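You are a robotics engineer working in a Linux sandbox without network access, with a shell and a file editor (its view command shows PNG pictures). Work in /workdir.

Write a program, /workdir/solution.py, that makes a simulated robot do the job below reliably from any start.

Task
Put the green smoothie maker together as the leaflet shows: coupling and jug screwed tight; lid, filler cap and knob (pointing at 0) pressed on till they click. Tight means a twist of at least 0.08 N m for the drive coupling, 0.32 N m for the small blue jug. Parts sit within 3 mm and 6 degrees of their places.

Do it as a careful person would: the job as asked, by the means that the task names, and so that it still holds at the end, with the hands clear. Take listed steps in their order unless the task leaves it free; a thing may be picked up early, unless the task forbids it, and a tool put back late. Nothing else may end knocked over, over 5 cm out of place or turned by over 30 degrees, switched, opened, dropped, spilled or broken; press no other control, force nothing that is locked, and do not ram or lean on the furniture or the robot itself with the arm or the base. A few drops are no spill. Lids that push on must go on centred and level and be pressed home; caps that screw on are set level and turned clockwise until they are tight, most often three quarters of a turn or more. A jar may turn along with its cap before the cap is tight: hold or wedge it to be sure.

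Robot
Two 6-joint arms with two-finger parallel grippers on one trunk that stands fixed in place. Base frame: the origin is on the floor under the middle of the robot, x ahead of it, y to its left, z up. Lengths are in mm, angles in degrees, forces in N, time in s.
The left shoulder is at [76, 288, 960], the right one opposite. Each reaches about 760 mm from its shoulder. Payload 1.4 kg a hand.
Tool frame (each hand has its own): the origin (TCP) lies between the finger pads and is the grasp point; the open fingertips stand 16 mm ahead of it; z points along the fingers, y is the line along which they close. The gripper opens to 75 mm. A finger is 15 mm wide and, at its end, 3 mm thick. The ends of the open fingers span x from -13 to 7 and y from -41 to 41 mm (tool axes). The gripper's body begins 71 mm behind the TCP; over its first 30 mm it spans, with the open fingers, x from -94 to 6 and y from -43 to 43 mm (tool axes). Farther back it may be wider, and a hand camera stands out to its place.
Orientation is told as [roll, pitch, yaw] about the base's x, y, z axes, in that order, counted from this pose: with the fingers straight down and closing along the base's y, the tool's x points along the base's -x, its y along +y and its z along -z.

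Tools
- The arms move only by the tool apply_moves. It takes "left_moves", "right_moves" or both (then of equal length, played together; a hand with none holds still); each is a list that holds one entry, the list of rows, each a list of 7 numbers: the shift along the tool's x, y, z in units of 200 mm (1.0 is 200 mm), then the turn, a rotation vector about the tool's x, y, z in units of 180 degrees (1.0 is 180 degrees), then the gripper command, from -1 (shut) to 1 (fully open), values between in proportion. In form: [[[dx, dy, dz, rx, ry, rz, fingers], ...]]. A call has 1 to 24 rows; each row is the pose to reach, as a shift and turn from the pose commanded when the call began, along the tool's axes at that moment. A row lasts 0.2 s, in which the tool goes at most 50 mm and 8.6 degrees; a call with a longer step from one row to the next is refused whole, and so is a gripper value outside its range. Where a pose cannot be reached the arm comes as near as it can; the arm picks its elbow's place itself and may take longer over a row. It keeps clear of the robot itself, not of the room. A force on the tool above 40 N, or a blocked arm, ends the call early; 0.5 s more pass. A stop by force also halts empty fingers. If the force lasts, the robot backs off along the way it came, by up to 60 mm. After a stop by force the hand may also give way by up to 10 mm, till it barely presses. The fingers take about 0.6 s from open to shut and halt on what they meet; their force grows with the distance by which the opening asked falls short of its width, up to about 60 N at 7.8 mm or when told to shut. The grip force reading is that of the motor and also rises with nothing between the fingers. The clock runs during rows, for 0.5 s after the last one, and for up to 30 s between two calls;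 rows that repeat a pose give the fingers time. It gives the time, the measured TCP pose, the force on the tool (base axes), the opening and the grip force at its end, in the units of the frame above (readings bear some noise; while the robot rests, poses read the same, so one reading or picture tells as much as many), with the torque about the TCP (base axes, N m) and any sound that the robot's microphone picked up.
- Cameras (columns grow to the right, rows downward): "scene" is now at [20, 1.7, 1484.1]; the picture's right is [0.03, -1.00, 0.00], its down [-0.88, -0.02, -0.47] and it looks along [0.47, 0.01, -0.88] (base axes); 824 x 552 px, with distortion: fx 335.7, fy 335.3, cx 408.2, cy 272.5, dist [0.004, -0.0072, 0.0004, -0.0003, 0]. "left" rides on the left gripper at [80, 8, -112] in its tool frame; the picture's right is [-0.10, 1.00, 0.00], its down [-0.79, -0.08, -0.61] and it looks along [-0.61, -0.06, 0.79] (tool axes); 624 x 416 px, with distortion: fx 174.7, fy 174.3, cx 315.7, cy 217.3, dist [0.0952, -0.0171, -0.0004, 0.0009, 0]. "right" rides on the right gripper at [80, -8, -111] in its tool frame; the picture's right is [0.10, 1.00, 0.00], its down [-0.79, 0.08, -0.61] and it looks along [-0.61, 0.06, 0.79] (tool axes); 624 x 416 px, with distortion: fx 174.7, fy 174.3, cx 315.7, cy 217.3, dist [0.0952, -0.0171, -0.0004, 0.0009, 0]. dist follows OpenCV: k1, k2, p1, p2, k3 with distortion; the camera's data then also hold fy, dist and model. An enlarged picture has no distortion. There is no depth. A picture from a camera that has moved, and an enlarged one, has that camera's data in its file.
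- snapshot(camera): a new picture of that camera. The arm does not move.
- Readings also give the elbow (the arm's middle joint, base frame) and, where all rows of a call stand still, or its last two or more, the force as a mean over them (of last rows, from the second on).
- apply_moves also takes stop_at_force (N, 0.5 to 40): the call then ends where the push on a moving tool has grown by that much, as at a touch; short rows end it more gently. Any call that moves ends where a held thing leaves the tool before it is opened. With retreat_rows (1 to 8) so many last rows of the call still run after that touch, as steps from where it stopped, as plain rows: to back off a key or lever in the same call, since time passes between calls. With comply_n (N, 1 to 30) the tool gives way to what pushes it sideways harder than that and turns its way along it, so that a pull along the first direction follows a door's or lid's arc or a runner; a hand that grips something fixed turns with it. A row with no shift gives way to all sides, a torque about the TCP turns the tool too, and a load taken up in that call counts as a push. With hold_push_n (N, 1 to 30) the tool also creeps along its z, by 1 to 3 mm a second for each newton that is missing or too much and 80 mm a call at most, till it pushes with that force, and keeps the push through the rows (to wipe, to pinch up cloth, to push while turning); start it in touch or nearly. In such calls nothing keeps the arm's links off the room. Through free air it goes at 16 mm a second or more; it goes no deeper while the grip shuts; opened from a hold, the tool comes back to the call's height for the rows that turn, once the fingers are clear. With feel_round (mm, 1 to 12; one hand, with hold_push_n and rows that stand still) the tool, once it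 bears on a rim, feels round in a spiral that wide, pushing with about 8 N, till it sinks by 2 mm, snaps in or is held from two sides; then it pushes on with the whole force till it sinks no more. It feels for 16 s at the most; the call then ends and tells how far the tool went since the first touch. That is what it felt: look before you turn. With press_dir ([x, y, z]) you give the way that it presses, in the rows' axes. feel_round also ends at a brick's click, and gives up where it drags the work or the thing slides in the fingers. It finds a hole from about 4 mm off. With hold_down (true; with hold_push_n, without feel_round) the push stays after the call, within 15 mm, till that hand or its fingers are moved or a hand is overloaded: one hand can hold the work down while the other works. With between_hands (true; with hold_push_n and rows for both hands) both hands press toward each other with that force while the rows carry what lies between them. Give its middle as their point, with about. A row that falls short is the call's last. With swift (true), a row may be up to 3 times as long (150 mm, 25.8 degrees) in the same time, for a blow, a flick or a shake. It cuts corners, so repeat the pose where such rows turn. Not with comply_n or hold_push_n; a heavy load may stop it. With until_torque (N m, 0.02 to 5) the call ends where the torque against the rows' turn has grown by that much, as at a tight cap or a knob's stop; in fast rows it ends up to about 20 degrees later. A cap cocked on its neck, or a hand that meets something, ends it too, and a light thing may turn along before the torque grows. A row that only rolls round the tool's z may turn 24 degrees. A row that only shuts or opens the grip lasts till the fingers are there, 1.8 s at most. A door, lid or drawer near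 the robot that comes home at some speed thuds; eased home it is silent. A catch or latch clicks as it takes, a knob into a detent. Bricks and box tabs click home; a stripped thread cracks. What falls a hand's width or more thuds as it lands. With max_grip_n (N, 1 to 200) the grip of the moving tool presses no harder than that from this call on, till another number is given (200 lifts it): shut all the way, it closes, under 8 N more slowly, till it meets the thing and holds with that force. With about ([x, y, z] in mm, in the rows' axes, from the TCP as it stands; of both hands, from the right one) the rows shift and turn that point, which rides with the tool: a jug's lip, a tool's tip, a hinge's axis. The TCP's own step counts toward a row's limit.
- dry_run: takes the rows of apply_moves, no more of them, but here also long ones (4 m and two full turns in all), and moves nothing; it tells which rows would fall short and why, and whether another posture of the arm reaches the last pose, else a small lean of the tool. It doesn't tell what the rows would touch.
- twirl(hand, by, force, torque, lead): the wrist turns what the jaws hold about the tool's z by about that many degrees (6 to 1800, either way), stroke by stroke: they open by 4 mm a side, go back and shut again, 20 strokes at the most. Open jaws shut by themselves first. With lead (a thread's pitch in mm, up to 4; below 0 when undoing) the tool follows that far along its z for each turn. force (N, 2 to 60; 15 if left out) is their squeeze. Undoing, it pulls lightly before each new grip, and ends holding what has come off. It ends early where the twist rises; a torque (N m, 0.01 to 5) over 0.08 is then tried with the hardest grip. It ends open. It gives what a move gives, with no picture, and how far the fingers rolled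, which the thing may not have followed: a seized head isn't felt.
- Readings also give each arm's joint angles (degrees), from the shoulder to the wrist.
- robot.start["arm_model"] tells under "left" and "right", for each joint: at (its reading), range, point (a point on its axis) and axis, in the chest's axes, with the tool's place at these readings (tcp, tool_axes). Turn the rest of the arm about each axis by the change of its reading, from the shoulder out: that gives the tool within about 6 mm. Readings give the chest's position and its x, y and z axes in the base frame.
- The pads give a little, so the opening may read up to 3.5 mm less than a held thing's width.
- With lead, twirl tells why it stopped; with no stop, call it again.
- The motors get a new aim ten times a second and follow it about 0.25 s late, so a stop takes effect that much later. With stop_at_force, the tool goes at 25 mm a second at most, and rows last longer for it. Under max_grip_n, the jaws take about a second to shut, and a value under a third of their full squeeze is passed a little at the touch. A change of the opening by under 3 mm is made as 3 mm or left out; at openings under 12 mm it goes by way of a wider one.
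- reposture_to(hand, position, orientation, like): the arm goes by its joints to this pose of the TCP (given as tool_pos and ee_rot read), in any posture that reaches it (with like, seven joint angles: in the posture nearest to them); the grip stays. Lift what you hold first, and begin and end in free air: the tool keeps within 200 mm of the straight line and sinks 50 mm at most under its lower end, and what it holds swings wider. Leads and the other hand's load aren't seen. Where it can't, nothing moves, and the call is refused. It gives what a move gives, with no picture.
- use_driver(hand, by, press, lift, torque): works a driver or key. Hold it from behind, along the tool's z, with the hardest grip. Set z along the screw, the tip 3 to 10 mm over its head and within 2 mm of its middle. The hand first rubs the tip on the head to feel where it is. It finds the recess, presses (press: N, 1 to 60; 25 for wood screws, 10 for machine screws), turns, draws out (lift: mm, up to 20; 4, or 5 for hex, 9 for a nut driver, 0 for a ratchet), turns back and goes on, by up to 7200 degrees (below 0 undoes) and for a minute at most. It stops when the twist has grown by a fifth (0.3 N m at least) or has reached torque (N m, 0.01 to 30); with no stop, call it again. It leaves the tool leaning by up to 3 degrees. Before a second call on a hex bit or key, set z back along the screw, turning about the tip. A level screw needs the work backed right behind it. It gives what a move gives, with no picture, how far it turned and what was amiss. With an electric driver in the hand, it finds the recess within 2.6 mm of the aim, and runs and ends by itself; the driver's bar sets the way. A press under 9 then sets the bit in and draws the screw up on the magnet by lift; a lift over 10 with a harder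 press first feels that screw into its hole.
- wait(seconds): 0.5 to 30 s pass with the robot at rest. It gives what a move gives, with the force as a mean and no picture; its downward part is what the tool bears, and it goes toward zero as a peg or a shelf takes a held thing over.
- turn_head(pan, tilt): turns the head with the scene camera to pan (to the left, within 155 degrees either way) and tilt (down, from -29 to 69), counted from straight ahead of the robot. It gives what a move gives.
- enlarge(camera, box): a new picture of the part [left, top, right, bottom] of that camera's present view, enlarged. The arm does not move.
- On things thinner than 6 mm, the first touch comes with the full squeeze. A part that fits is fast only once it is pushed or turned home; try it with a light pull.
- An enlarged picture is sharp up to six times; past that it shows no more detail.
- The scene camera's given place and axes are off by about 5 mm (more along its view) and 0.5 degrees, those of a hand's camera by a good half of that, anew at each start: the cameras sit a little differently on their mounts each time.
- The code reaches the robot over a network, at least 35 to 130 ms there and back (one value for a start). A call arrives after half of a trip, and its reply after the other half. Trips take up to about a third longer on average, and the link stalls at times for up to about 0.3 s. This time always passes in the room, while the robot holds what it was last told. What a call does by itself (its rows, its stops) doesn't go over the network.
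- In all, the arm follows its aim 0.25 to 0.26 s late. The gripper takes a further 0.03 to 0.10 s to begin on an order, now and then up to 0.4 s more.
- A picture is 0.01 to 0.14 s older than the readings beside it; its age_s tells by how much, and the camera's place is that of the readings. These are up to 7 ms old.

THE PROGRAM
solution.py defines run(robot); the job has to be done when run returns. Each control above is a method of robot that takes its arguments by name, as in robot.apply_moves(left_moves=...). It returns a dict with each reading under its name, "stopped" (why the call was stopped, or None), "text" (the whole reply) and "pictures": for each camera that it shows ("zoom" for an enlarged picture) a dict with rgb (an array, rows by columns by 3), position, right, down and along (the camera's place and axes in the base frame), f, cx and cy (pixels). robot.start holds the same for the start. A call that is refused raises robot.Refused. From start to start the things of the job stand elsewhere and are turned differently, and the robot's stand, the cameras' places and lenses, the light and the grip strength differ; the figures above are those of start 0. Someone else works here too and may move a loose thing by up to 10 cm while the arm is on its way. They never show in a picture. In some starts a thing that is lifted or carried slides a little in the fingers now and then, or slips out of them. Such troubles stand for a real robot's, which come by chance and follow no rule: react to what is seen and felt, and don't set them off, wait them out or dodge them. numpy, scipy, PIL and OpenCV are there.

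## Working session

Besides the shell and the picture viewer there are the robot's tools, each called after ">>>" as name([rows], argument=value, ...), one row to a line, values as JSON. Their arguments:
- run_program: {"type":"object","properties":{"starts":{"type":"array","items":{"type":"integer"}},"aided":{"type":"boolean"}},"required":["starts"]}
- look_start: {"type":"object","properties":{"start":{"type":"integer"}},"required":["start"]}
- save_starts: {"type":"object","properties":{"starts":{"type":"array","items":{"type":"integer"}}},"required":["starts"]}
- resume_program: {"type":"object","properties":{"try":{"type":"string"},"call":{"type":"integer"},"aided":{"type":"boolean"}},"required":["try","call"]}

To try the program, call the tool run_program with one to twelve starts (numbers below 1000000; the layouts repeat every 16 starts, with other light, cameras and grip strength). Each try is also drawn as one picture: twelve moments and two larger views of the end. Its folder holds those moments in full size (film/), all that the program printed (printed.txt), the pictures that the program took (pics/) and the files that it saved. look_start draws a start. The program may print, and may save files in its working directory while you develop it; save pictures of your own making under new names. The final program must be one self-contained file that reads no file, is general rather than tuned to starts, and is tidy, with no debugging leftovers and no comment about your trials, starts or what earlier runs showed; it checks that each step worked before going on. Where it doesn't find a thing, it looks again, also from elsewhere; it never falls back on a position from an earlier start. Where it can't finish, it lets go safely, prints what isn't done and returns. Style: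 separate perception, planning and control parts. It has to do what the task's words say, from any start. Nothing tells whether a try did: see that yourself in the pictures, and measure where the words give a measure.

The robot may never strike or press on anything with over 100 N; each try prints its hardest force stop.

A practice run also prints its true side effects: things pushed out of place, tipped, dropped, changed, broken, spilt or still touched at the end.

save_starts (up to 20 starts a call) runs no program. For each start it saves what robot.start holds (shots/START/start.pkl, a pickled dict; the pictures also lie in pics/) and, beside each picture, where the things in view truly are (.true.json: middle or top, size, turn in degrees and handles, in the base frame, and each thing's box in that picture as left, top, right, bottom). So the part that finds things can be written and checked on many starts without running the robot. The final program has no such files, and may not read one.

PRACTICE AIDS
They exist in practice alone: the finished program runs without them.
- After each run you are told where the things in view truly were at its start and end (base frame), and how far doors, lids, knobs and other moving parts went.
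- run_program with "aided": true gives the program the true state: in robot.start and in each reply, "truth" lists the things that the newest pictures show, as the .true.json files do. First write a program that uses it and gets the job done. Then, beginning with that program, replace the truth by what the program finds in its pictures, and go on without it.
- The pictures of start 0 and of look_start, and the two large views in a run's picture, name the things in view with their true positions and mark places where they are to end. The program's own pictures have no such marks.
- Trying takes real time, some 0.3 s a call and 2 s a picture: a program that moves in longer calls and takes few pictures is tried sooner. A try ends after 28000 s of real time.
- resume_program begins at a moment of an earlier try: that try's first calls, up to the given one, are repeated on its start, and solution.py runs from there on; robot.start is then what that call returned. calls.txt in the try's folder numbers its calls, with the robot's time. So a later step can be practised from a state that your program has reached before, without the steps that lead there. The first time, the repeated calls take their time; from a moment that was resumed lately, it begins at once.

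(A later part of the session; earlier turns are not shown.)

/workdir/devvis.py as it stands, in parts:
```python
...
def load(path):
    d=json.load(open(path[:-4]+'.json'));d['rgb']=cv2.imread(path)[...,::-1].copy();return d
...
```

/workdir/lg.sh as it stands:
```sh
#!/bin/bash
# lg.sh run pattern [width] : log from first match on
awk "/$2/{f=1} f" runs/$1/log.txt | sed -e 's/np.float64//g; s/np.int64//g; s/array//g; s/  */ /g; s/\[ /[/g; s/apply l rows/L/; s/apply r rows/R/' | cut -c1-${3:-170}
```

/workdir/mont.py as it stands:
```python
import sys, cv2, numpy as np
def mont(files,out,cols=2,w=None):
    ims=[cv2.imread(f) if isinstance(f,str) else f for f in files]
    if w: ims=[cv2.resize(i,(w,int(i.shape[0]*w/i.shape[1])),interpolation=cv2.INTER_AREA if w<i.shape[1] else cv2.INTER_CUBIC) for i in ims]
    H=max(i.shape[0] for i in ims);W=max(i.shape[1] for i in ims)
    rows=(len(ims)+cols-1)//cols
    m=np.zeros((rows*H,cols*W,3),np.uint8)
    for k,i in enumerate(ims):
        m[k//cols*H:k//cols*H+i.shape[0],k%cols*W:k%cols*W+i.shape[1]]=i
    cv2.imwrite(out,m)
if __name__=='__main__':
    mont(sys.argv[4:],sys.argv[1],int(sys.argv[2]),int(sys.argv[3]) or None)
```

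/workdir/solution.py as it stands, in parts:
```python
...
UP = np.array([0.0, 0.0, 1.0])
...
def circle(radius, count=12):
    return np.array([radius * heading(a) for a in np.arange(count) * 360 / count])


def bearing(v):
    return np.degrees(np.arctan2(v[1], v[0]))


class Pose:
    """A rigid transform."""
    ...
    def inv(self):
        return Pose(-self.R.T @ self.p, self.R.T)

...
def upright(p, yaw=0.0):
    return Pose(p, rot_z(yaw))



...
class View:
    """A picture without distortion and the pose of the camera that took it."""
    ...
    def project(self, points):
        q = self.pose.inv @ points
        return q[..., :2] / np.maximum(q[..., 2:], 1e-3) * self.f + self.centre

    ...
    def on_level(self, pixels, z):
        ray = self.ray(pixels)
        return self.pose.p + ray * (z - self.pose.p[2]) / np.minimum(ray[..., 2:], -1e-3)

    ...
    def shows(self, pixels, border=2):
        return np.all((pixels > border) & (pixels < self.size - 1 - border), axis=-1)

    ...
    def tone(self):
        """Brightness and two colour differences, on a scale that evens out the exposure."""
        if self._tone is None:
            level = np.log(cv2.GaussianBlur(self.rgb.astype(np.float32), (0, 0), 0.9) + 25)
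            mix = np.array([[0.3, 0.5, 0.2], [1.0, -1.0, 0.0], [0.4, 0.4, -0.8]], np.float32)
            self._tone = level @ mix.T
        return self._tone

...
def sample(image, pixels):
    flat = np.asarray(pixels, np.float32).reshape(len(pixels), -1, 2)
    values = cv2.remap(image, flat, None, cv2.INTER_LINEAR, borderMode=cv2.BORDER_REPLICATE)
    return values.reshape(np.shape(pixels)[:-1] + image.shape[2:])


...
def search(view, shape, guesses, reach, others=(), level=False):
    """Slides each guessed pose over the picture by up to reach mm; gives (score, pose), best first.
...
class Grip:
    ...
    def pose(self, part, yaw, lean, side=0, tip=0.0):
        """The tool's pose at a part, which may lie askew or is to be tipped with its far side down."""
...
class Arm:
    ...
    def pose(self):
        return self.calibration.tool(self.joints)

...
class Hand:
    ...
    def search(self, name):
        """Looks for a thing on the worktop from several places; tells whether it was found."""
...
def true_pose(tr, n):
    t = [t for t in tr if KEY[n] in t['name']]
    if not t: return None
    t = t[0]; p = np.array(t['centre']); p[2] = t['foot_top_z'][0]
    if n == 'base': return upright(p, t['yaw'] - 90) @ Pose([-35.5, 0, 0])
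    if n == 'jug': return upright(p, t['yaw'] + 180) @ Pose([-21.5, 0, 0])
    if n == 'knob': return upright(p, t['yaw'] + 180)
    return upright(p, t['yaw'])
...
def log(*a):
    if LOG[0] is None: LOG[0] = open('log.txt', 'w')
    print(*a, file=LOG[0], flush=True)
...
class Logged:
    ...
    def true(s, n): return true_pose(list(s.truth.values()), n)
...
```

```bash
cd /workdir && ./lg.sh 031_start155 "^plan" 190 | grep -v "^line" | head -90
```

```text
plan knob 0.37305635792501435 ((20), (-15), 0) -0.598406776720708
 #65 t93.7 L 23 p[435. 256.6 810.5] F[0.9 -0.1 0.7] T[0.0, 0.04, 0.01] w44.0/0 
look knob [427. 263.6 743.7] yaw -87.0 tilt 0.8 q 0.81 126 moved [-1. 11.6 -0.3] true knob [431. 264. 744.] yaw -87.0 tilt 0
 #67 t95.0 L 1 p[430.5 265.2 784.6] F[-2.1 0.5 0.4] T[-0.04, 0.0, 0.02] w44.0/0 
look knob [426.3 263.2 743.3] yaw -87.5 tilt 0.9 q 0.82 129 moved [-0.6 -0.4 -0.3] true knob [431. 264. 744.] yaw -87.0 tilt 0
 #69 t96.4 L 3 p[430.8 265.9 768.8] F[0.5 0.2 4.2] T[0.1, 0.02, 0.05] w44.0/0 
 #70 t97.1 L 1 p[430.8 265.3 769.3] F[-1.7 0.2 2.3] T[0.04, 0.03, 0.01] w44.0/0 
 #71 t97.9 L 1 p[431. 265.1 768.9] F[-1.9 0.7 5.2] T[0.09, 0.0, 0.03] w44.0/0 
 #72 t98.7 L 1 p[431.5 264.6 768.4] F[-1.9 1.3 7.2] T[0.14, 0.0, -0.02] w44.0/1 
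 #73 t99.7 L 1 p[432.2 264.4 768.3] F[1.6 0.5 7.7] T[0.19, 0.01, -0.05] w44.0/0 
 #74 t100.4 L 1 p[432.2 265.5 767.6] F[0. 1. 9.1] T[0.23, 0.03, -0.04] w44.0/0 
 #75 t101.2 L 1 p[431.4 264.8 769.8] F[-2.3 0.7 0.5] T[0.05, 0.0, 0.0] w44.0/0 
reach knob [0.7 0.3 6.8]
TROUBLE knob the fingers do not get down to the knob
 #76 t105.2 L 17 p[228.6 430.4 1000.8] F[0.9 0.8 1. ] T[-0.02, 0.01, 0.01] w44.0/0 
 #77 t106.2 turn_ {'pan': 0, 'tilt': 57} 
find base [516.5 -75.4] [517.1 -81.9 731.2] yaw -169.8 tilt 0.6 q 0.98 true base [513. -73.8 740. ] yaw -170.0 tilt 0
find jug [561.2 -429.8] [561.1 -429.4 738.7] yaw -95.7 tilt 0.7 q 0.76 true jug [554.6 -419.7 744. ] yaw -97.0 tilt 0
find lid [481.8 -305.1] [481.7 -305. 739.4] yaw 0.1 tilt 0.4 q 0.92 true lid [478. -297. 744.] yaw -97.0 tilt 0
find cap [438.7 -464.3] [438.8 -464.4 741.1] yaw -4.8 tilt 0.2 q 0.99 true cap [434. -456. 744.] yaw -97.0 tilt 0
find ring [560.8 73.8] [560.7 74.1 746.4] yaw 0.2 tilt 0.9 q 0.95 true ring [560. 83. 752.] yaw -88.0 tilt 0
find foot [569.3 176. ] [569.2 176.2 735.2] yaw 5.4 tilt 0.8 q 0.94 true foot [568. 185. 744.] yaw 5.0 tilt 0
find coupling [463.8 70. ] [463.7 70.2 742.5] yaw -0.0 tilt 0.2 q 0.90 true coupling [465. 79. 744.] yaw -88.0 tilt 0
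find knob [426.3 263.2] [427.2 254.5 742.2] yaw -85.1 tilt 0.1 q 0.77 true knob [430. 267. 744.] yaw -87.0 tilt 0
find knob [428. 246.] [427.2 254.5 742.3] yaw -84.9 tilt 0.2 q 0.73 true knob [430. 267. 744.] yaw -87.0 tilt 0
find knob [182. 402.] [174.7 396.6 743.8] yaw -2.0 tilt 0.0 q 0.00 true knob [430. 267. 744.] yaw -87.0 tilt 0
find knob [182. 336.] [207.8 320.2 744.1] yaw -0.2 tilt 0.0 q 0.00 true knob [430. 267. 744.] yaw -87.0 tilt 0
find knob [182. 375.] [174.6 394.8 743.8] yaw 1.4 tilt 0.1 q 0.00 true knob [430. 267. 744.] yaw -87.0 tilt 0
find knob [185. -351.] [200.9 -392.8 743.8] yaw 4.1 tilt 0.0 q 0.00 true knob [430. 267. 744.] yaw -87.0 tilt 0
find knob [395. 12.] [422. -3.8 743.9] yaw -0.5 tilt 0.1 q 0.00 true knob [430. 267. 744.] yaw -87.0 tilt 0
find knob [500. -12.] [454.1 -34.2 743.8] yaw -2.2 tilt 0.1 q 0.00 true knob [430. 267. 744.] yaw -87.0 tilt 0
plan knob 0.322490468134086 ((20), (-20), 0) -0.29955035467196467
 #95 t117.9 L 18 p[439.3 256.5 811.3] F[-3.6 -0.8 -0.2] T[0.01, -0.04, 0.0] w44.0/0 
look knob [425.8 265.1 744.7] yaw -86.8 tilt 0.4 q 0.82 121 moved [-1.4 10.6 0.7] true knob [430. 267. 744.] yaw -87.0 tilt 0
 #97 t119.1 L 1 p[431. 267.9 786.7] F[1.9 -0.4 -0.2] T[0.0, 0.06, 0.02] w44.0/0 
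look knob [425.8 266.3 744.1] yaw -87.1 tilt 0.3 q 0.84 129 moved [0. 1.2 -0.6] true knob [430. 267. 744.] yaw -87.0 tilt 0
 #99 t120.4 L 3 p[430.2 269. 768.7] F[-0.2 -0.5 0.8] T[0.02, 0.04, 0.04] w44.0/0 
 #100 t121.2 L 1 p[430.4 268.1 768.7] F[1.2 -0.2 2.2] T[0.07, 0.06, 0.02] w44.0/0 
 #101 t122.0 L 1 p[430.7 269. 767.2] F[-1. -0.6 2.9] T[0.06, 0.03, -0.01] w44.0/0 
 #102 t122.8 L 1 p[430.3 268.7 766.6] F[-2. 1. 1.6] T[0.04, -0.02, 0.01] w44.0/0 
 #103 t123.5 L 1 p[429.6 269.8 761.9] F[-1.5 0.8 3.5] T[-0.07, -0.05, -0.01] w44.0/0 
 #104 t124.3 L 1 p[429.9 270. 762.4] F[-0.6 1. 0.6] T[0.01, 0.04, -0.03] w44.0/1 
 #105 t125.1 L 1 p[429.5 270.3 762.4] F[-2. 0.4 0.9] T[0.01, -0.08, -0.03] w44.0/0 
reach knob [-1.5 1.8 -1.6]
 #106 t130.6 apply {'max_grip_n': 200} l rows 1 p[429.1 269.3 762.6] F[-1.1 -0.6 -0.9] T[0.0, 0.09, 0.26] w32.1/54 
look knob [425.9 268.6 744.8] yaw -90.2 tilt 1.9 q 0.79 128 moved [0. 2.3 0.7] true knob [430. 268. 744.] yaw -92.0 tilt 2
 #108 t132.0 L 3 p[430.6 270. 778.2] F[0.2 -0.2 -4.3] T[0.03, 0.13, 0.07] w32.4/54 
held knob [428.2 268.8 760.2] yaw -89.4 tilt 3.9 q 0.83 128 moved [0.3 0.2 0. ] true knob [431. 268. 758.] yaw -92.0 tilt 3
 #110 t137.6 L 24 p[458. 2.3 857.7] F[-2.5 2.7 -0.2] T[-0.04, 0.0, 0.04] w29.7/54 
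 #111 t139.6 L 7 p[416.7 -102.6 883.7] F[0.9 -0.8 -0.3] T[-0.02, 0.02, 0.01] w29.7/54 
look base [518.1 -91.4 740.7] yaw -176.5 tilt 0.5 q 0.84 130 moved [1. -9.5 0.7] true base [513.5 -90.1 740. ] yaw -177.0 tilt 0
held knob [413.3 -108.2 867.1] yaw 75.5 tilt 4.2 q 0.67 107 moved [-11.1 -6.5 2.2] true knob [406. -108. 852.] yaw 62.0 tilt 17
TROUBLE knob the seat of the knob is out of reach
 #114 t142.3 L 4 p[413.8 -97.1 895.9] F[2.2 -2.4 -0.2] T[-0.01, 0.06, 0.03] w29.7/54 
 #115 t147.7 L 24 p[434.5 208. 788.5] F[2.1 -0.7 -0.4] T[0.04, 0.01, -0.01] w29.7/54 
 #116 t150.1 L 9 p[420.2 263.8 781.1] F[1.3 -0.1 -0.2] T[-0.01, 0.01, -0.04] w29.7/54 
 #117 t151.2 L 3 p[419.9 263.6 778.6] F[-0.4 0.7 6.2] T[0.13, -0.12, -0.03] w29.7/54 
 #118 t152.4 L 3 p[419.6 262.7 779.4] F[-1. 0.8 3.3] T[0.06, -0.1, 0.03] w29.7/54 
 #119 t153.2 L 1 p[419.7 262.9 780.1] F[-1.7 0.5 0. ] T[0.01, -0.08, 0.0] w29.7/54 
 #120 t154.2 L 1 p[419.7 262.8 780.2] F[-0.9 0.7 0.1] T[-0.01, -0.03, 0.0] w43.7/0 
 #121 t155.3 L 3 p[420.8 262.8 806.8] F[0. -0.2 -1.1] T[0.0, -0.02, -0.01] w43.7/0 
 #122 t159.8 L 19 p[228.1 430.2 999.3] F[0.9 0.2 0.5] T[-0.03, -0.02, 0.05] w43.7/0 
 #123 t160.8 turn_ {'pan': 0, 'tilt': 57} 
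find base [518.1 -91.4] [517.3 -97.8 731.3] yaw -176.5 tilt 0.6 q 0.98 true base [513.5 -90.1 740. ] yaw -177.0 tilt 0
find jug [561.1 -429.4] [561.1 -429.5 738.7] yaw -95.7 tilt 0.7 q 0.77 true jug [554.6 -419.7 744. ] yaw -97.0 tilt 0
find lid [481.7 -305. ] [481.8 -305. 739.4] yaw 0.1 tilt 0.4 q 0.92 true lid [478. -297. 744.] yaw -97.0 tilt 0
find cap [438.8 -464.4] [439. -464.6 740.8] yaw -3.8 tilt 0.1 q 0.99 true cap [434. -456. 744.] yaw -97.0 tilt 0
find ring [560.7 74.1] [606.3 48.7 746.8] yaw 0.2 tilt 0.8 q 0.95 true ring [606. 57. 752.] yaw -97.0 tilt 0
find foot [569.2 176.2] [625.8 113.5 736.4] yaw 8.2 tilt 0.9 q 0.94 true foot [625. 122. 744.] yaw 8.0 tilt 0
find coupling [463.7 70.2] [509.9 45.5 743.8] yaw 0.0 tilt 0.1 q 0.52 true coupling [516. 55. 744.] yaw -88.0 tilt 0
find coupling [512. 48.] [514.5 46.1 742. ] yaw 0.1 tilt 0.2 q 0.89 true coupling [516. 55. 744.] yaw -88.0 tilt 0
find knob [425.9 268.6] [406.5 252.9 744. ] yaw 2.9 tilt 0.0 q 0.00 true knob [410. 265. 734.] yaw -79.0 tilt 91
find knob [395. 243.] [406.6 252.6 743.8] yaw 2.5 tilt 0.0 q 0.00 true knob [410. 265. 734.] yaw -79.0 tilt 91
find knob [182. 387.] [174.3 394. 743.7] yaw 0.4 tilt 0.1 q 0.00 true knob [410. 265. 734.] yaw -79.0 tilt 91
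find knob [182. 351.] [207.8 322. 744.1] yaw -0.5 tilt 0.0 q 0.00 true knob [410. 265. 734.] yaw -79.0 tilt 91
find knob [182. 318.] [207.8 320.2 744.1] yaw 0.6 tilt 0.0 q 0.00 true knob [410. 265. 734.] yaw -79.0 tilt 91
find knob [191. -12.] [210.9 13.5 744. ] yaw 1.5 tilt 0.0 q 0.00 true knob [410. 265. 734.] yaw -79.0 tilt 91
find knob [191. 15.] [208.8 45.2 743.9] yaw 1.6 tilt 0.0 q 0.00 true knob [410. 265. 734.] yaw -79.0 tilt 91
find knob [185. -345.] [207. -388.8 743.8] yaw -1.6 tilt 0.0 q 0.00 true knob [410. 265. 734.] yaw -79.0 tilt 91
 #142 t170.7 L 14 p[283.3 189. 933.6] F[-1.1 0.4 -0.8] T[0.03, -0.01, -0.04] w74.8/0 
find knob [563. 57.] [597.7 61.3 743.4] yaw -9.1 tilt 0.1 q 0.00 true knob [410. 265. 734.] yaw -79.0 tilt 91
find knob [587. 90.] [597.9 61.4 743.5] yaw -11.8 tilt 0.1 q 0.00 true knob [410. 265. 734.] yaw -79.0 tilt 91
find knob [392. 252.] [410.9 266.1 743.6] yaw 1.5 tilt 0.1 q 0.00 true knob [410. 265. 734.] yaw -79.0 tilt 91
find knob [431. -111.] [461.9 -86.2 744.1] yaw -0.3 tilt 0.0 q 0.00 true knob [410. 265. 734.] yaw -79.0 tilt 91
 #148 t173.7 L 8 p[357.9 341.7 961.1] F[0.1 0.1 -1. ] T[-0.01, 0.0, 0.03] w74.8/0 
find knob [398. 258.] [411.1 265.7 743.8] yaw 4.4 tilt 0.0 q 0.00 true knob [410. 265. 734.] yaw -79.0 tilt 91
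find knob [428. -120.] [392.6 -59.9 744.6] yaw -0.8 tilt 0.0 q 0.00 true knob [410. 265. 734.] yaw -79.0 tilt 91
 #152 t177.3 L 12 p[413.8 89.2 1001.3] F[-1.7 0.9 -0.5] T[-0.01, 0.02, 0.02] w74.8/0 
find knob [428. -105.] [397.3 -84.7 743.5] yaw 3.8 tilt 0.0 q 0.00 true knob [410. 265. 734.] yaw -79.0 tilt 91
find knob [401. 252.] [414.7 266.4 744. ] yaw -0.0 tilt 0.0 q 0.00 true knob [410. 265. 734.] yaw -79.0 tilt 91
```

View /workdir/runs/031_start155/film.png

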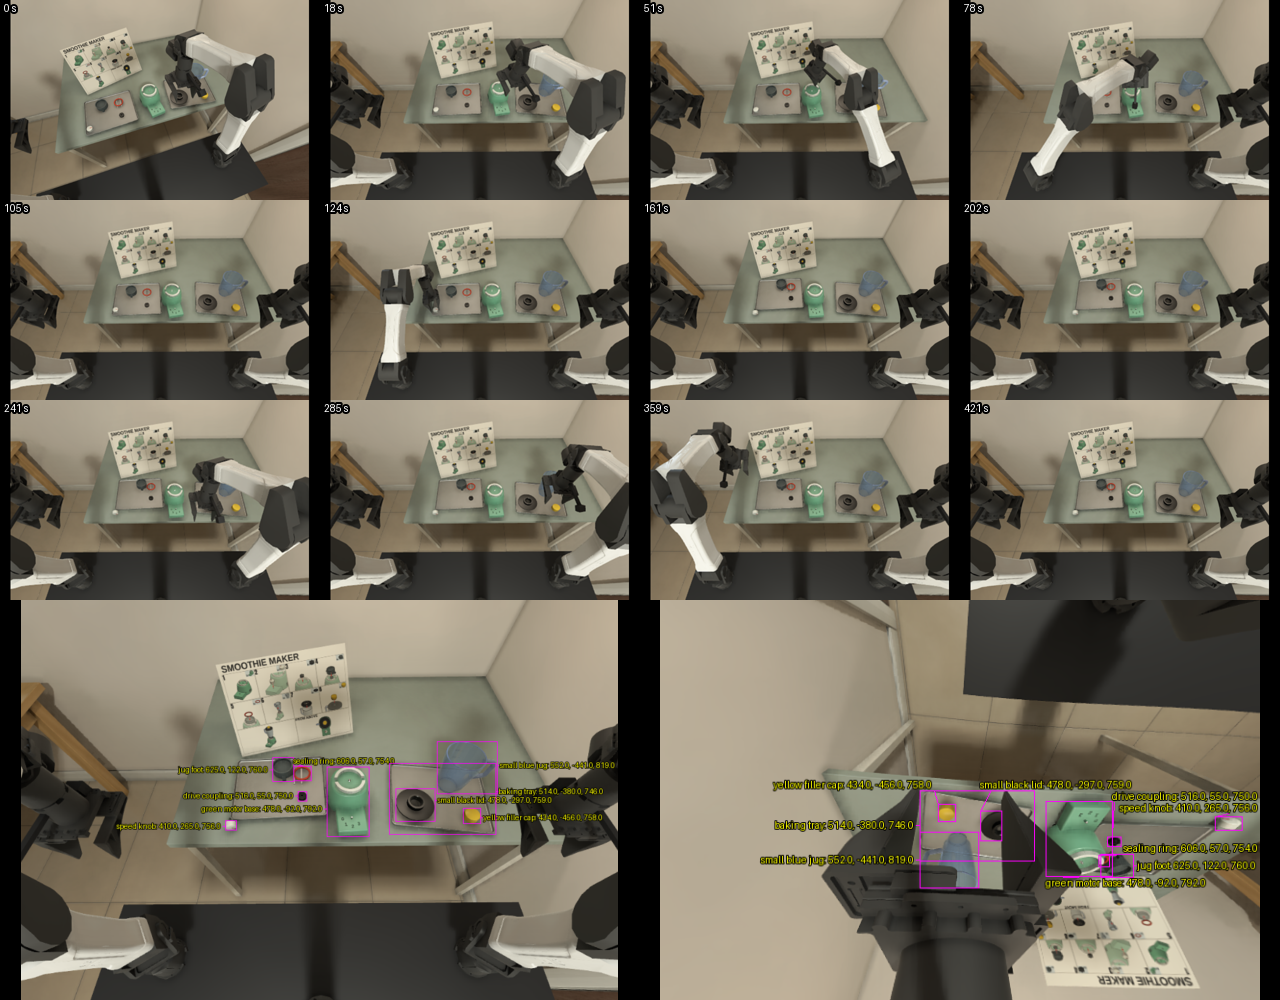

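```bash
cd /workdir && cat > t56.py <<'E'
import json,glob,numpy as np
from solution import *
np.set_printoptions(precision=0,suppress=True,linewidth=200)
for s in range(16):
    T={}
    trays=[]
    for f in glob.glob(f'shots/{s}/pics/*.true.json'):
        j=json.load(open(f)); j=j if isinstance(j,list) else j.get('things',j)
        for t in j:
            if 'tray' in t['name']:
                if not any(np.allclose(t['centre'],u['centre'],atol=5) for u in trays): trays.append(t)
            else: T[t['name']]=t
    if s==0: print(trays)
    out=[]
    for n in ('knob','coupling','foot','ring','jug','lid','cap'):
        p=true_pose(list(T.values()),n)
        if p is None or not trays: continue
        t=min(trays,key=lambda t:np.linalg.norm(np.array(t['centre'])-p.p))
        l=upright(t['centre'],t['yaw']).inv@p.p
        out.append('%s %s'%(n,l[:2]))
    print(s,[t['size'] for t in trays],*out)
E
python3 t56.py; ls runs/031_start155/dbg | grep knob | head
```

```text
[{'name': 'baking tray', 'centre': [282.0, 197.0, 746.0], 'size': [300.0, 240.0, 12.0], 'yaw': -45.0, 'tilt': 0, 'foot_top_z': [740.0, 752.0], 'box': [244, 252, 407, 362]}]
0 [[300.0, 240.0, 12.0]] knob [-45. -95.] coupling [ 60. -56.] foot [-42.  76.] ring [60. 39.] jug [582.  27.] lid [484. -78.] cap [649. -79.]
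1 [[300.0, 240.0, 12.0], [300.0, 240.0, 12.0]] knob [-28. -76.] coupling [ 60. -54.] foot [-43.  63.] ring [59. 41.] jug [35. 45.] lid [-77. -45.] cap [ 86. -69.]
2 [[300.0, 240.0, 12.0]] knob [-15. -88.] coupling [ 59. -56.] foot [-50.  78.] ring [60. 39.] jug [541.   8.] lid [424. -77.] cap [ 586. -109.]
3 [[300.0, 240.0, 12.0]] knob [ -5. -88.] coupling [ 60. -56.] foot [-78.  76.] ring [61. 39.] jug [551.  39.] lid [444. -58.] cap [608. -73.]
4 [[300.0, 240.0, 12.0], [300.0, 240.0, 12.0]] knob [-120.  -56.] coupling [ 60. -55.] foot [-27.  15.] ring [59. 40.] jug [35. 45.] lid [-78. -45.] cap [ 85. -70.]
5 [[300.0, 240.0, 12.0]] knob [-561.   15.] coupling [-487.  -17.] foot [-628.  122.] ring [-484.   78.] jug [35. 45.] lid [-78. -44.] cap [ 86. -70.]
6 [[300.0, 240.0, 12.0], [300.0, 240.0, 12.0]] knob [-96. -65.] coupling [ 60. -55.] foot [-108.   81.] ring [60. 40.] jug [35. 45.] lid [-78. -45.] cap [ 85. -70.]
7 [[300.0, 240.0, 12.0], [300.0, 240.0, 12.0]] knob [  4. -95.] coupling [ 59. -56.] foot [-79.  12.] ring [59. 39.] jug [34. 45.] lid [-78. -46.] cap [ 85. -70.]
8 [[300.0, 240.0, 12.0], [300.0, 240.0, 12.0]] knob [-28. -49.] coupling [ 60. -55.] foot [-60.  40.] ring [60. 40.] jug [35. 45.] lid [-79. -44.] cap [ 85. -70.]
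9 [[300.0, 240.0, 12.0], [300.0, 240.0, 12.0]] knob [-129.  -77.] coupling [ 60. -55.] foot [-78.  72.] ring [60. 41.] jug [35. 46.] lid [-78. -44.] cap [ 85. -70.]
10 [[300.0, 240.0, 12.0], [300.0, 240.0, 12.0]] knob [-74. -67.] coupling [ 60. -55.] foot [-70.  71.] ring [60. 40.] jug [36. 45.] lid [-78. -44.] cap [ 84. -71.]
11 [[300.0, 240.0, 12.0], [300.0, 240.0, 12.0]] knob [-126.  -83.] coupling [ 60. -55.] foot [-42.  52.] ring [60. 40.] jug [34. 45.] lid [-78. -46.] cap [ 85. -70.]
12 [[300.0, 240.0, 12.0], [300.0, 240.0, 12.0]] knob [-13. -56.] coupling [ 60. -55.] foot [-75.  74.] ring [59. 40.] jug [35. 45.] lid [-78. -46.] cap [ 85. -71.]
13 [[300.0, 240.0, 12.0], [300.0, 240.0, 12.0]] knob [-51. -96.] coupling [ 60. -55.] foot [-60.  40.] ring [60. 40.] jug [35. 45.] lid [-77. -45.] cap [ 86. -69.]
14 [[300.0, 240.0, 12.0], [300.0, 240.0, 12.0]] knob [ 46. 165.] coupling [ 60. -55.] foot [-38. -44.] ring [61. 40.] jug [35. 45.] lid [-78. -45.] cap [ 85. -70.]
15 [[300.0, 240.0, 12.0]] knob [-20. -51.] coupling [ 61. -55.] foot [-66.  79.] ring [61. 40.] jug [603.  68.] lid [468.  18.]
008_findknob.jpg
008_findknob.pkl
009_findknob.jpg
009_findknob.pkl
010_findknob.jpg
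010_findknob.pkl
011_findknob.jpg
011_findknob.pkl
012_findknob.jpg
012_findknob.pkl
```

```bash
cd /workdir && ls runs/031_start155/dbg | grep "_knob.jpg" | head -3; ls runs/031_start151/dbg | grep "knob.jpg" | head -12 | tr '\n' ' '; python3 mont.py /tmp/m.png 2 700 runs/031_start155/dbg/008_findknob.jpg runs/031_start155/dbg/$(ls runs/031_start155/dbg | grep "_knob.jpg" | head -1) runs/031_start151/dbg/008_findknob.jpg runs/031_start151/dbg/$(ls runs/031_start151/dbg | grep "_knob.jpg" | head -1); sed -n 1,75p src/c_fit.py
```

```text
028_knob.jpg
029_knob.jpg
045_knob.jpg
010_findknob.jpg 026_knob.jpg 027_knob.jpg 035_findknob.jpg 036_knob.jpg 037_knob.jpg 045_findknob.jpg 046_findknob.jpg 047_findknob.jpg 048_findknob.jpg 049_knob.jpg 050_knob.jpg 
# =============================================================================
# Perception: pictures and model fitting
# =============================================================================


def camera_pose(picture):
    axes = np.array([picture["right"], picture["down"], picture["along"]]).T
    return Pose(picture["position"], Rotation.from_matrix(axes).as_matrix())


class View:
    """A picture without distortion and the pose of the camera that took it."""

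    def __init__(self, picture, pose=None):
        self.f = float(picture["f"])
        self.centre = np.array([picture["cx"], picture["cy"]], float)
        self.rgb = np.ascontiguousarray(picture["rgb"])
        if picture.get("dist") is not None:
            lens = np.array([[self.f, 0, self.centre[0]], [0, picture["fy"], self.centre[1]], [0, 0, 1]])
            ideal = np.array([[self.f, 0, self.centre[0]], [0, self.f, self.centre[1]], [0, 0, 1]])
            self.rgb = cv2.undistort(self.rgb, lens, np.array(picture["dist"], float), None, ideal)
        self.pose = pose or camera_pose(picture)
        self.size = np.array(self.rgb.shape[1::-1])
        self._tone = None
        self._grain = {}

    def project(self, points):
        q = self.pose.inv @ points
        return q[..., :2] / np.maximum(q[..., 2:], 1e-3) * self.f + self.centre

    def ray(self, pixels):
        flat = (np.asarray(pixels, float) - self.centre) / self.f
        return unit(np.concatenate([flat, np.ones(flat.shape[:-1] + (1,))], axis=-1) @ self.pose.R.T)

    def on_level(self, pixels, z):
        ray = self.ray(pixels)
        return self.pose.p + ray * (z - self.pose.p[2]) / np.minimum(ray[..., 2:], -1e-3)

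    def scale(self, point):
        """Pixels per millimetre at a point."""
        return self.f / max((self.pose.inv @ point)[2], 10.0)

    def shows(self, pixels, border=2):
        return np.all((pixels > border) & (pixels < self.size - 1 - border), axis=-1)

    @property
    def tone(self):
        """Brightness and two colour differences, on a scale that evens out the exposure."""
        if self._tone is None:
            level = np.log(cv2.GaussianBlur(self.rgb.astype(np.float32), (0, 0), 0.9) + 25)
            mix = np.array([[0.3, 0.5, 0.2], [1.0, -1.0, 0.0], [0.4, 0.4, -0.8]], np.float32)
            self._tone = level @ mix.T
        return self._tone

    def grain(self, shrink):
        """The direction of the edges as a double-angle field, in a picture so many times smaller."""
        if shrink not in self._grain:
            tone = cv2.GaussianBlur(self.tone, (0, 0), 0.5 * shrink)[::shrink, ::shrink]
            gx, gy = (cv2.Sobel(tone, cv2.CV_32F, *d) / 8 for d in ((1, 0), (0, 1)))
            power = (gx * gx + gy * gy).sum(axis=2) + 0.012 ** 2
            field = np.dstack([(gx * gx - gy * gy).sum(axis=2), (2 * gx * gy).sum(axis=2)]) / power[..., None]
            self._grain[shrink] = cv2.GaussianBlur(field, (0, 0), 0.7)
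        return self._grain[shrink]


def sample(image, pixels):
    flat = np.asarray(pixels, np.float32).reshape(len(pixels), -1, 2)
    values = cv2.remap(image, flat, None, cv2.INTER_LINEAR, borderMode=cv2.BORDER_REPLICATE)
    return values.reshape(np.shape(pixels)[:-1] + image.shape[2:])


def hidden(points, eye, solids, grow):
    """Which points are hidden from the eye by any of the (solid, pose) pairs, grown by so many mm."""
    steps = np.concatenate([np.arange(1.0, 20), np.arange(20, 130, 2.5)])[ WARN:0@0.014] global loadsave.cpp:275 findDecoder imread_('runs/031_start151/dbg/008_findknob.jpg'): can't open/read file: check file path/integrity
Traceback (most recent call last):
  File "/workdir/mont.py", line 12, in <module>
    mont(sys.argv[4:],sys.argv[1],int(sys.argv[2]),int(sys.argv[3]) or None)
    ~~~~^^^^^^^^^^^^^^^^^^^^^^^^^^^^^^^^^^^^^^^^^^^^^^^^^^^^^^^^^^^^^^^^^^^^
  File "/workdir/mont.py", line 4, in mont
    if w: ims=[cv2.resize(i,(w,int(i.shape[0]*w/i.shape[1])),interpolation=cv2.INTER_AREA if w<i.shape[1] else cv2.INTER_CUBIC) for i in ims]
                                   ^^^^^^^
AttributeError: 'NoneType' object has no attribute 'shape'
```

View /tmp/m.png

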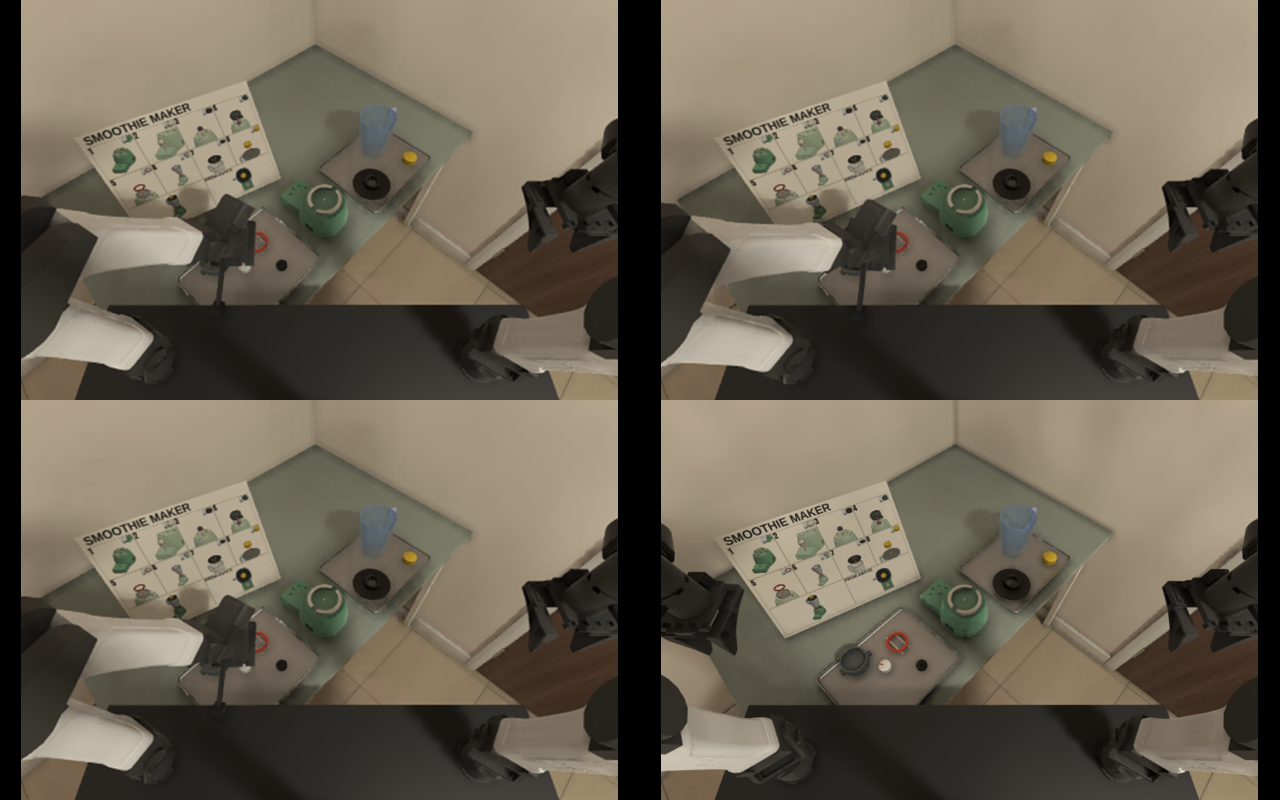

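```bash
cd /workdir && python3 mont.py /tmp/m.png 2 700 runs/031_start155/dbg/008_findknob.jpg runs/031_start155/dbg/028_knob.jpg runs/031_start151/dbg/010_findknob.jpg runs/031_start151/dbg/026_knob.jpg
```

```text
(no output)
```

View /tmp/m.png

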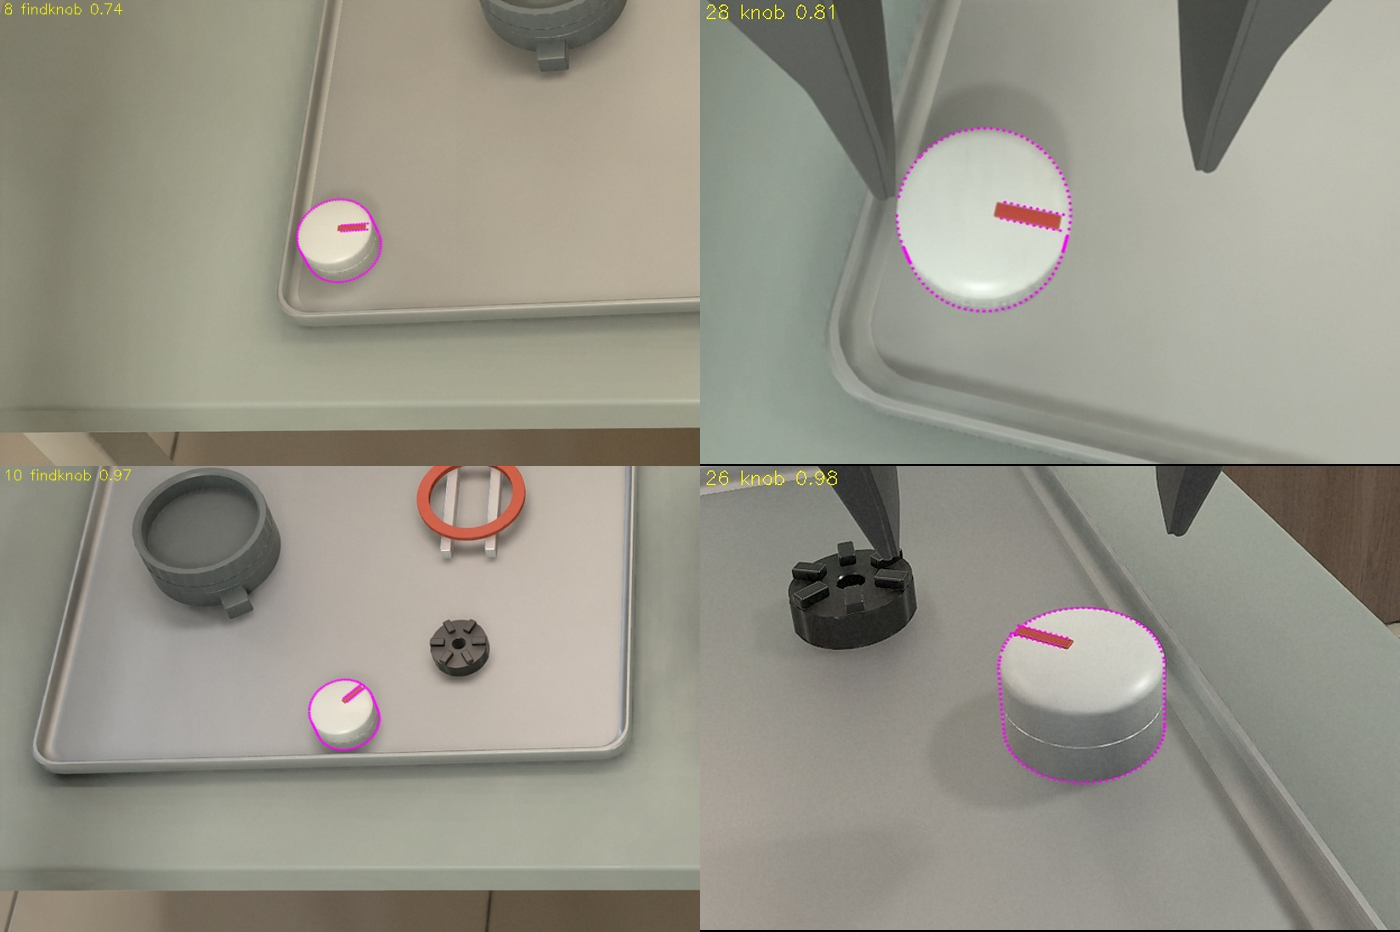

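```bash
cd /workdir && cat dv.py | head -30; cat > t57.py <<'E'
import glob,pickle,re,sys,numpy as np,cv2
from solution import *
np.set_printoptions(precision=1,suppress=True,linewidth=200)
def load(f):
    d=pickle.load(open(f,'rb'))
    v=View(dict(f=d['f'],cx=d['c'][0],cy=d['c'][1],rgb=cv2.imdecode(d['png'],1)),Pose(*d['cam']))
    return v,[(n,Pose(p,R)) for n,p,R in d['items']]
def rims(view, middle, dbg=False):
    normals, distances = circle(1, 240), np.arange(12, 34, 0.5)
    tangents = np.cross(UP, normals)
    strength = 0
    for along in (np.arange(18, 80, 1.5), -np.arange(18, 80, 1.5)):
        points = middle + 8 * UP + normals[:, None, None] * distances[:, None, None] + tangents[:, None, None] * along[:, None]
        pixels = view.project(points)
        tones = sample(view.tone[..., 0], pixels)
        steps = (tones[:, 2:] - tones[:, :-2]) * view.shows(pixels[:, 1:-1])
        low, high = np.percentile(steps, [30, 70], axis=2)
        strength = np.maximum(strength, np.maximum(low, -high))
    best = strength.max(axis=1)
    peaks = np.flatnonzero((best == -minimum_filter1d(-best, 61, mode="wrap")) & (best > 0.015))
    return [(round(bearing(normals[i])), distances[1 + np.argmax(strength[i] > 0.5 * best[i])], round(float(best[i]),3)) for i in peaks]
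if __name__=='__main__':
  for d in sorted(glob.glob('runs/0[23][0189]_start*'),key=lambda d:int(d.split('start')[1])%16):
    out=[]
    for nm in ('knob','coupling'):
      for f in sorted(glob.glob(d+'/dbg/*find%s.pkl'%nm))[:1]:
        v,it=load(f); P=it[0][1]
        out.append('%s %s %s'%(nm[0],P.p[:2].round(),[(a,float(b),c) for a,b,c in rims(v,P.p)]))
    print(int(d.split('start')[1])%16,d[5:],*out)
E
python3 t57.py
```

```text
import os
for f in ('a_head','f_kin','b_models','b_parts','c_fit','d_calib','e_survey','g_plan','h_control'):
    if os.path.exists(f'/workdir/src/{f}.py'): exec(open(f'/workdir/src/{f}.py').read())
_s=open('/workdir/devvis.py').read().split('\n',1)[1]
exec(_s)
log=lambda *a:None
0 031_start144 k [212. 131.] [(180, 17.5, 0.555)] c [293. 115.] []
0 021_start96 k [207. 136.] [(180, 16.0, 0.718)] c [288. 115.] []
0 030_start128 k [194. 133.] [(180, 15.0, 0.578)] c [279. 113.] []
0 028_start112 k [637. 394.] [(-124, 21.0, 0.271)] c [280. 122.] []
0 029_start112
1 031_start145 k [453. 256.] [(-164, 32.0, 0.021)] c [479. 169.] []
1 021_start97 k [443. 261.] [] c [467. 174.] []
1 030_start129 k [454. 253.] [(171, 31.5, 0.016)] c [480. 166.] []
2 031_start146 k [563. 431.] [(-150, 29.0, 0.28)] c [287.  99.] []
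2 028_start114 k [564. 426.] [(-150, 29.0, 0.232)] c [284.  94.] []
2 030_start130 k [218. 117.] [(180, 23.0, 0.547), (-134, 29.0, 0.264)] c [295.  92.] []
2 021_start98 k [564. 427.] [(-150, 33.0, 0.275)] c [286.  96.] []
3 030_start131 k [226. 127.] [(180, 33.0, 0.488)] c [295. 106.] []
3 028_start115 k [573. 377.] [(-136, 22.5, 0.251)] c [303. 106.] []
3 031_start147 k [568. 373.] [(-136, 22.0, 0.262)] c [293. 102.] []
3 021_start99 k [215. 129.] [(-179, 32.5, 0.403), (-4, 12.5, 0.017)] c [285. 109.] []
4 031_start148 k [435. 249.] [(92, 21.0, 0.191)] c [444.  71.] []
4 028_start116 k [447. 250.] [(92, 21.0, 0.216)] c [453.  68.] []
4 030_start132 k [446. 253.] [(93, 22.0, 0.249)] c [784. 281.] [(20, 28.0, 0.181)]
4 021_start100 k [451. 246.] [(92, 24.0, 0.257)] c [457.  67.] []
5 020_start5
5 021_start101 k [525. 159.] [] c [494.  83.] []
5 028_start117 k [514. 155.] [] c [484.  80.] []
5 031_start149 k [522. 158.] [] c [493.  83.] []
6 030_start134 k [420. 330.] [(92, 31.0, 0.016)] c [430. 174.] []
6 021_start102 k [422. 341.] [] c [432. 186.] []
6 031_start150 k [412. 343.] [(93, 28.5, 0.04), (-33, 14.0, 0.016)] c [422. 187.] []
7 028_start119 k [441. 226.] [(-179, 23.5, 0.244)] c [482. 172.] []
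7 031_start151 k [444. 225.] [(-179, 23.0, 0.259)] c [484. 171.] []
7 021_start103 k [436. 223.] [(-179, 23.0, 0.271)] c [477. 170.] []
8 021_start104 k [478. 317.] [(60, 31.0, 0.039), (-22, 29.5, 0.124)] c [471. 229.] [(148, 24.0, 0.02)]
8 030_start136 k [498. 328.] [(62, 27.0, 0.029), (-22, 27.0, 0.029)] c [492. 240.] []
9 028_start121 k [452. 326.] [(84, 13.5, 0.26), (164, 31.5, 0.019)] c [834. 228.] [(14, 28.5, 0.153)]
9 021_start105 k [459. 316.] [(84, 19.5, 0.369), (164, 32.0, 0.023)] c [461. 126.] []
9 030_start137 k [472. 330.] [(84, 13.0, 0.24)] c [463. 133.] []
10 028_start122 k [812. 359.] [(-176, 33.0, 0.027)] c [ 180. -480.] [(0, 14.0, 0.834), (58, 17.5, 0.1), (-170, 16.5, 0.047)]
10 031_start154 k [425. 315.] [] c [435. 181.] []
10 021_start106 k [821. 355.] [(-176, 32.5, 0.095), (-57, 12.5, 0.018)] c [ 176. -480.] [(0, 14.0, 0.786), (57, 16.5, 0.082), (-170, 15.5, 0.079)]
11 028_start123 k [445. 267.] [(92, 17.0, 0.29), (174, 31.5, 0.048)] c [477.  81.] []
11 021_start107 k [884. 271.] [] c [472.  79.] []
11 031_start155 k [428. 252.] [(92, 17.0, 0.259), (-179, 32.0, 0.058)] c [464.  70.] []
12 031_start156 k [417. 264.] [] c [426. 193.] []
12 028_start124 k [427. 274.] [] c [436. 201.] []
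12 030_start140 k [424. 279.] [] c [434. 205.] []
13 030_start141 k [431. 352.] [(177, 21.5, 0.195)] c [465. 239.] []
13 028_start125 k [426. 342.] [(177, 22.0, 0.217)] c [460. 229.] []
14 030_start142 k [615. 243.] [(3, 32.0, 0.196), (178, 32.0, 0.021)] c [754. 248.] [(4, 25.5, 0.169), (117, 12.5, 0.016)]
15 030_start143 k [232. 184.] [] c [639. 415.] [(135, 28.5, 0.112), (-57, 17.5, 0.107)]
15 031_start159 k [519. 462.] [(-135, 22.0, 0.249)] c [285. 111.] []
15 028_start127 k [235. 168.] [] c [288. 107.] []
```

```bash
cd /workdir && cat > t57.py <<'E'
import glob,pickle,re,sys,numpy as np,cv2
from solution import *
np.set_printoptions(precision=1,suppress=True,linewidth=200)
def load(f):
    d=pickle.load(open(f,'rb'))
    v=View(dict(f=d['f'],cx=d['c'][0],cy=d['c'][1],rgb=cv2.imdecode(d['png'],1)),Pose(*d['cam']))
    return v,[(n,Pose(p,R)) for n,p,R in d['items']]
def rims(view, middle):
    normals, distances = circle(1, 240), np.arange(12, 34, 0.5)
    strength = 0
    for along in (np.arange(18, 90, 2), -np.arange(18, 90, 2)):
        points = normals[:, None, None] * distances[:, None, None] + np.cross(UP, normals)[:, None, None] * along[:, None]
        pixels = view.project(middle + 8 * UP + points)
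        tones = sample(view.tone[..., 0], pixels)
        clear = view.shows(pixels) & (view.on_level(pixels, 858)[..., 0] > 186)
        steps = np.clip(tones[:, 2:] - tones[:, :-2], -0.08, 0.08) * clear[:, 1:-1]
        strength = np.maximum(strength, np.abs(steps.mean(axis=2)))
    best = strength.max(axis=1) + 1e-9*np.arange(240)
    peaks = np.flatnonzero((best == -minimum_filter1d(-best, 61, mode="wrap")) & (best > 0.025))
    return [(round(bearing(normals[i])), distances[1 + np.argmax(strength[i] > 0.7 * best[i])], round(float(best[i]),3)) for i in peaks]
if __name__=='__main__':
  for d in sorted(glob.glob('runs/0[23][0189]_start*'),key=lambda d:int(d.split('start')[1])%16):
    out=[]
    for nm in ('knob','coupling'):
      L=[l for l in open(d+'/log.txt') if l.startswith('find '+nm)] if os.path.exists(d+'/log.txt') else []
      for f,l in zip(sorted(glob.glob(d+'/dbg/*find%s.pkl'%nm)),L):
        if float(re.search(r'q (\S+)',l)[1])<0.72: continue
        v,it=load(f); P=it[0][1]
        out.append('%s%s %s %s'%(nm[0],'H' if v.pose.p[2]<1300 else '',P.p[:2].round(),[(a,float(b),c) for a,b,c in rims(v,P.p)])); break
    print(int(d.split('start')[1])%16,d[5:],*out)
E
python3 t57.py
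```

```text
0 031_start144 kH [181. 161.] [(-135, 16.0, 0.076)] c [293. 115.] [(99, 27.5, 0.03), (-4, 32.0, 0.032)]Traceback (most recent call last):
  File "/workdir/t57.py", line 27, in <module>
    if float(re.search(r'q (\S+)',l)[1])<0.72: continue
             ~~~~~~~~~~~~~~~~~~~~~~~^^^
TypeError: 'NoneType' object is not subscriptable
```

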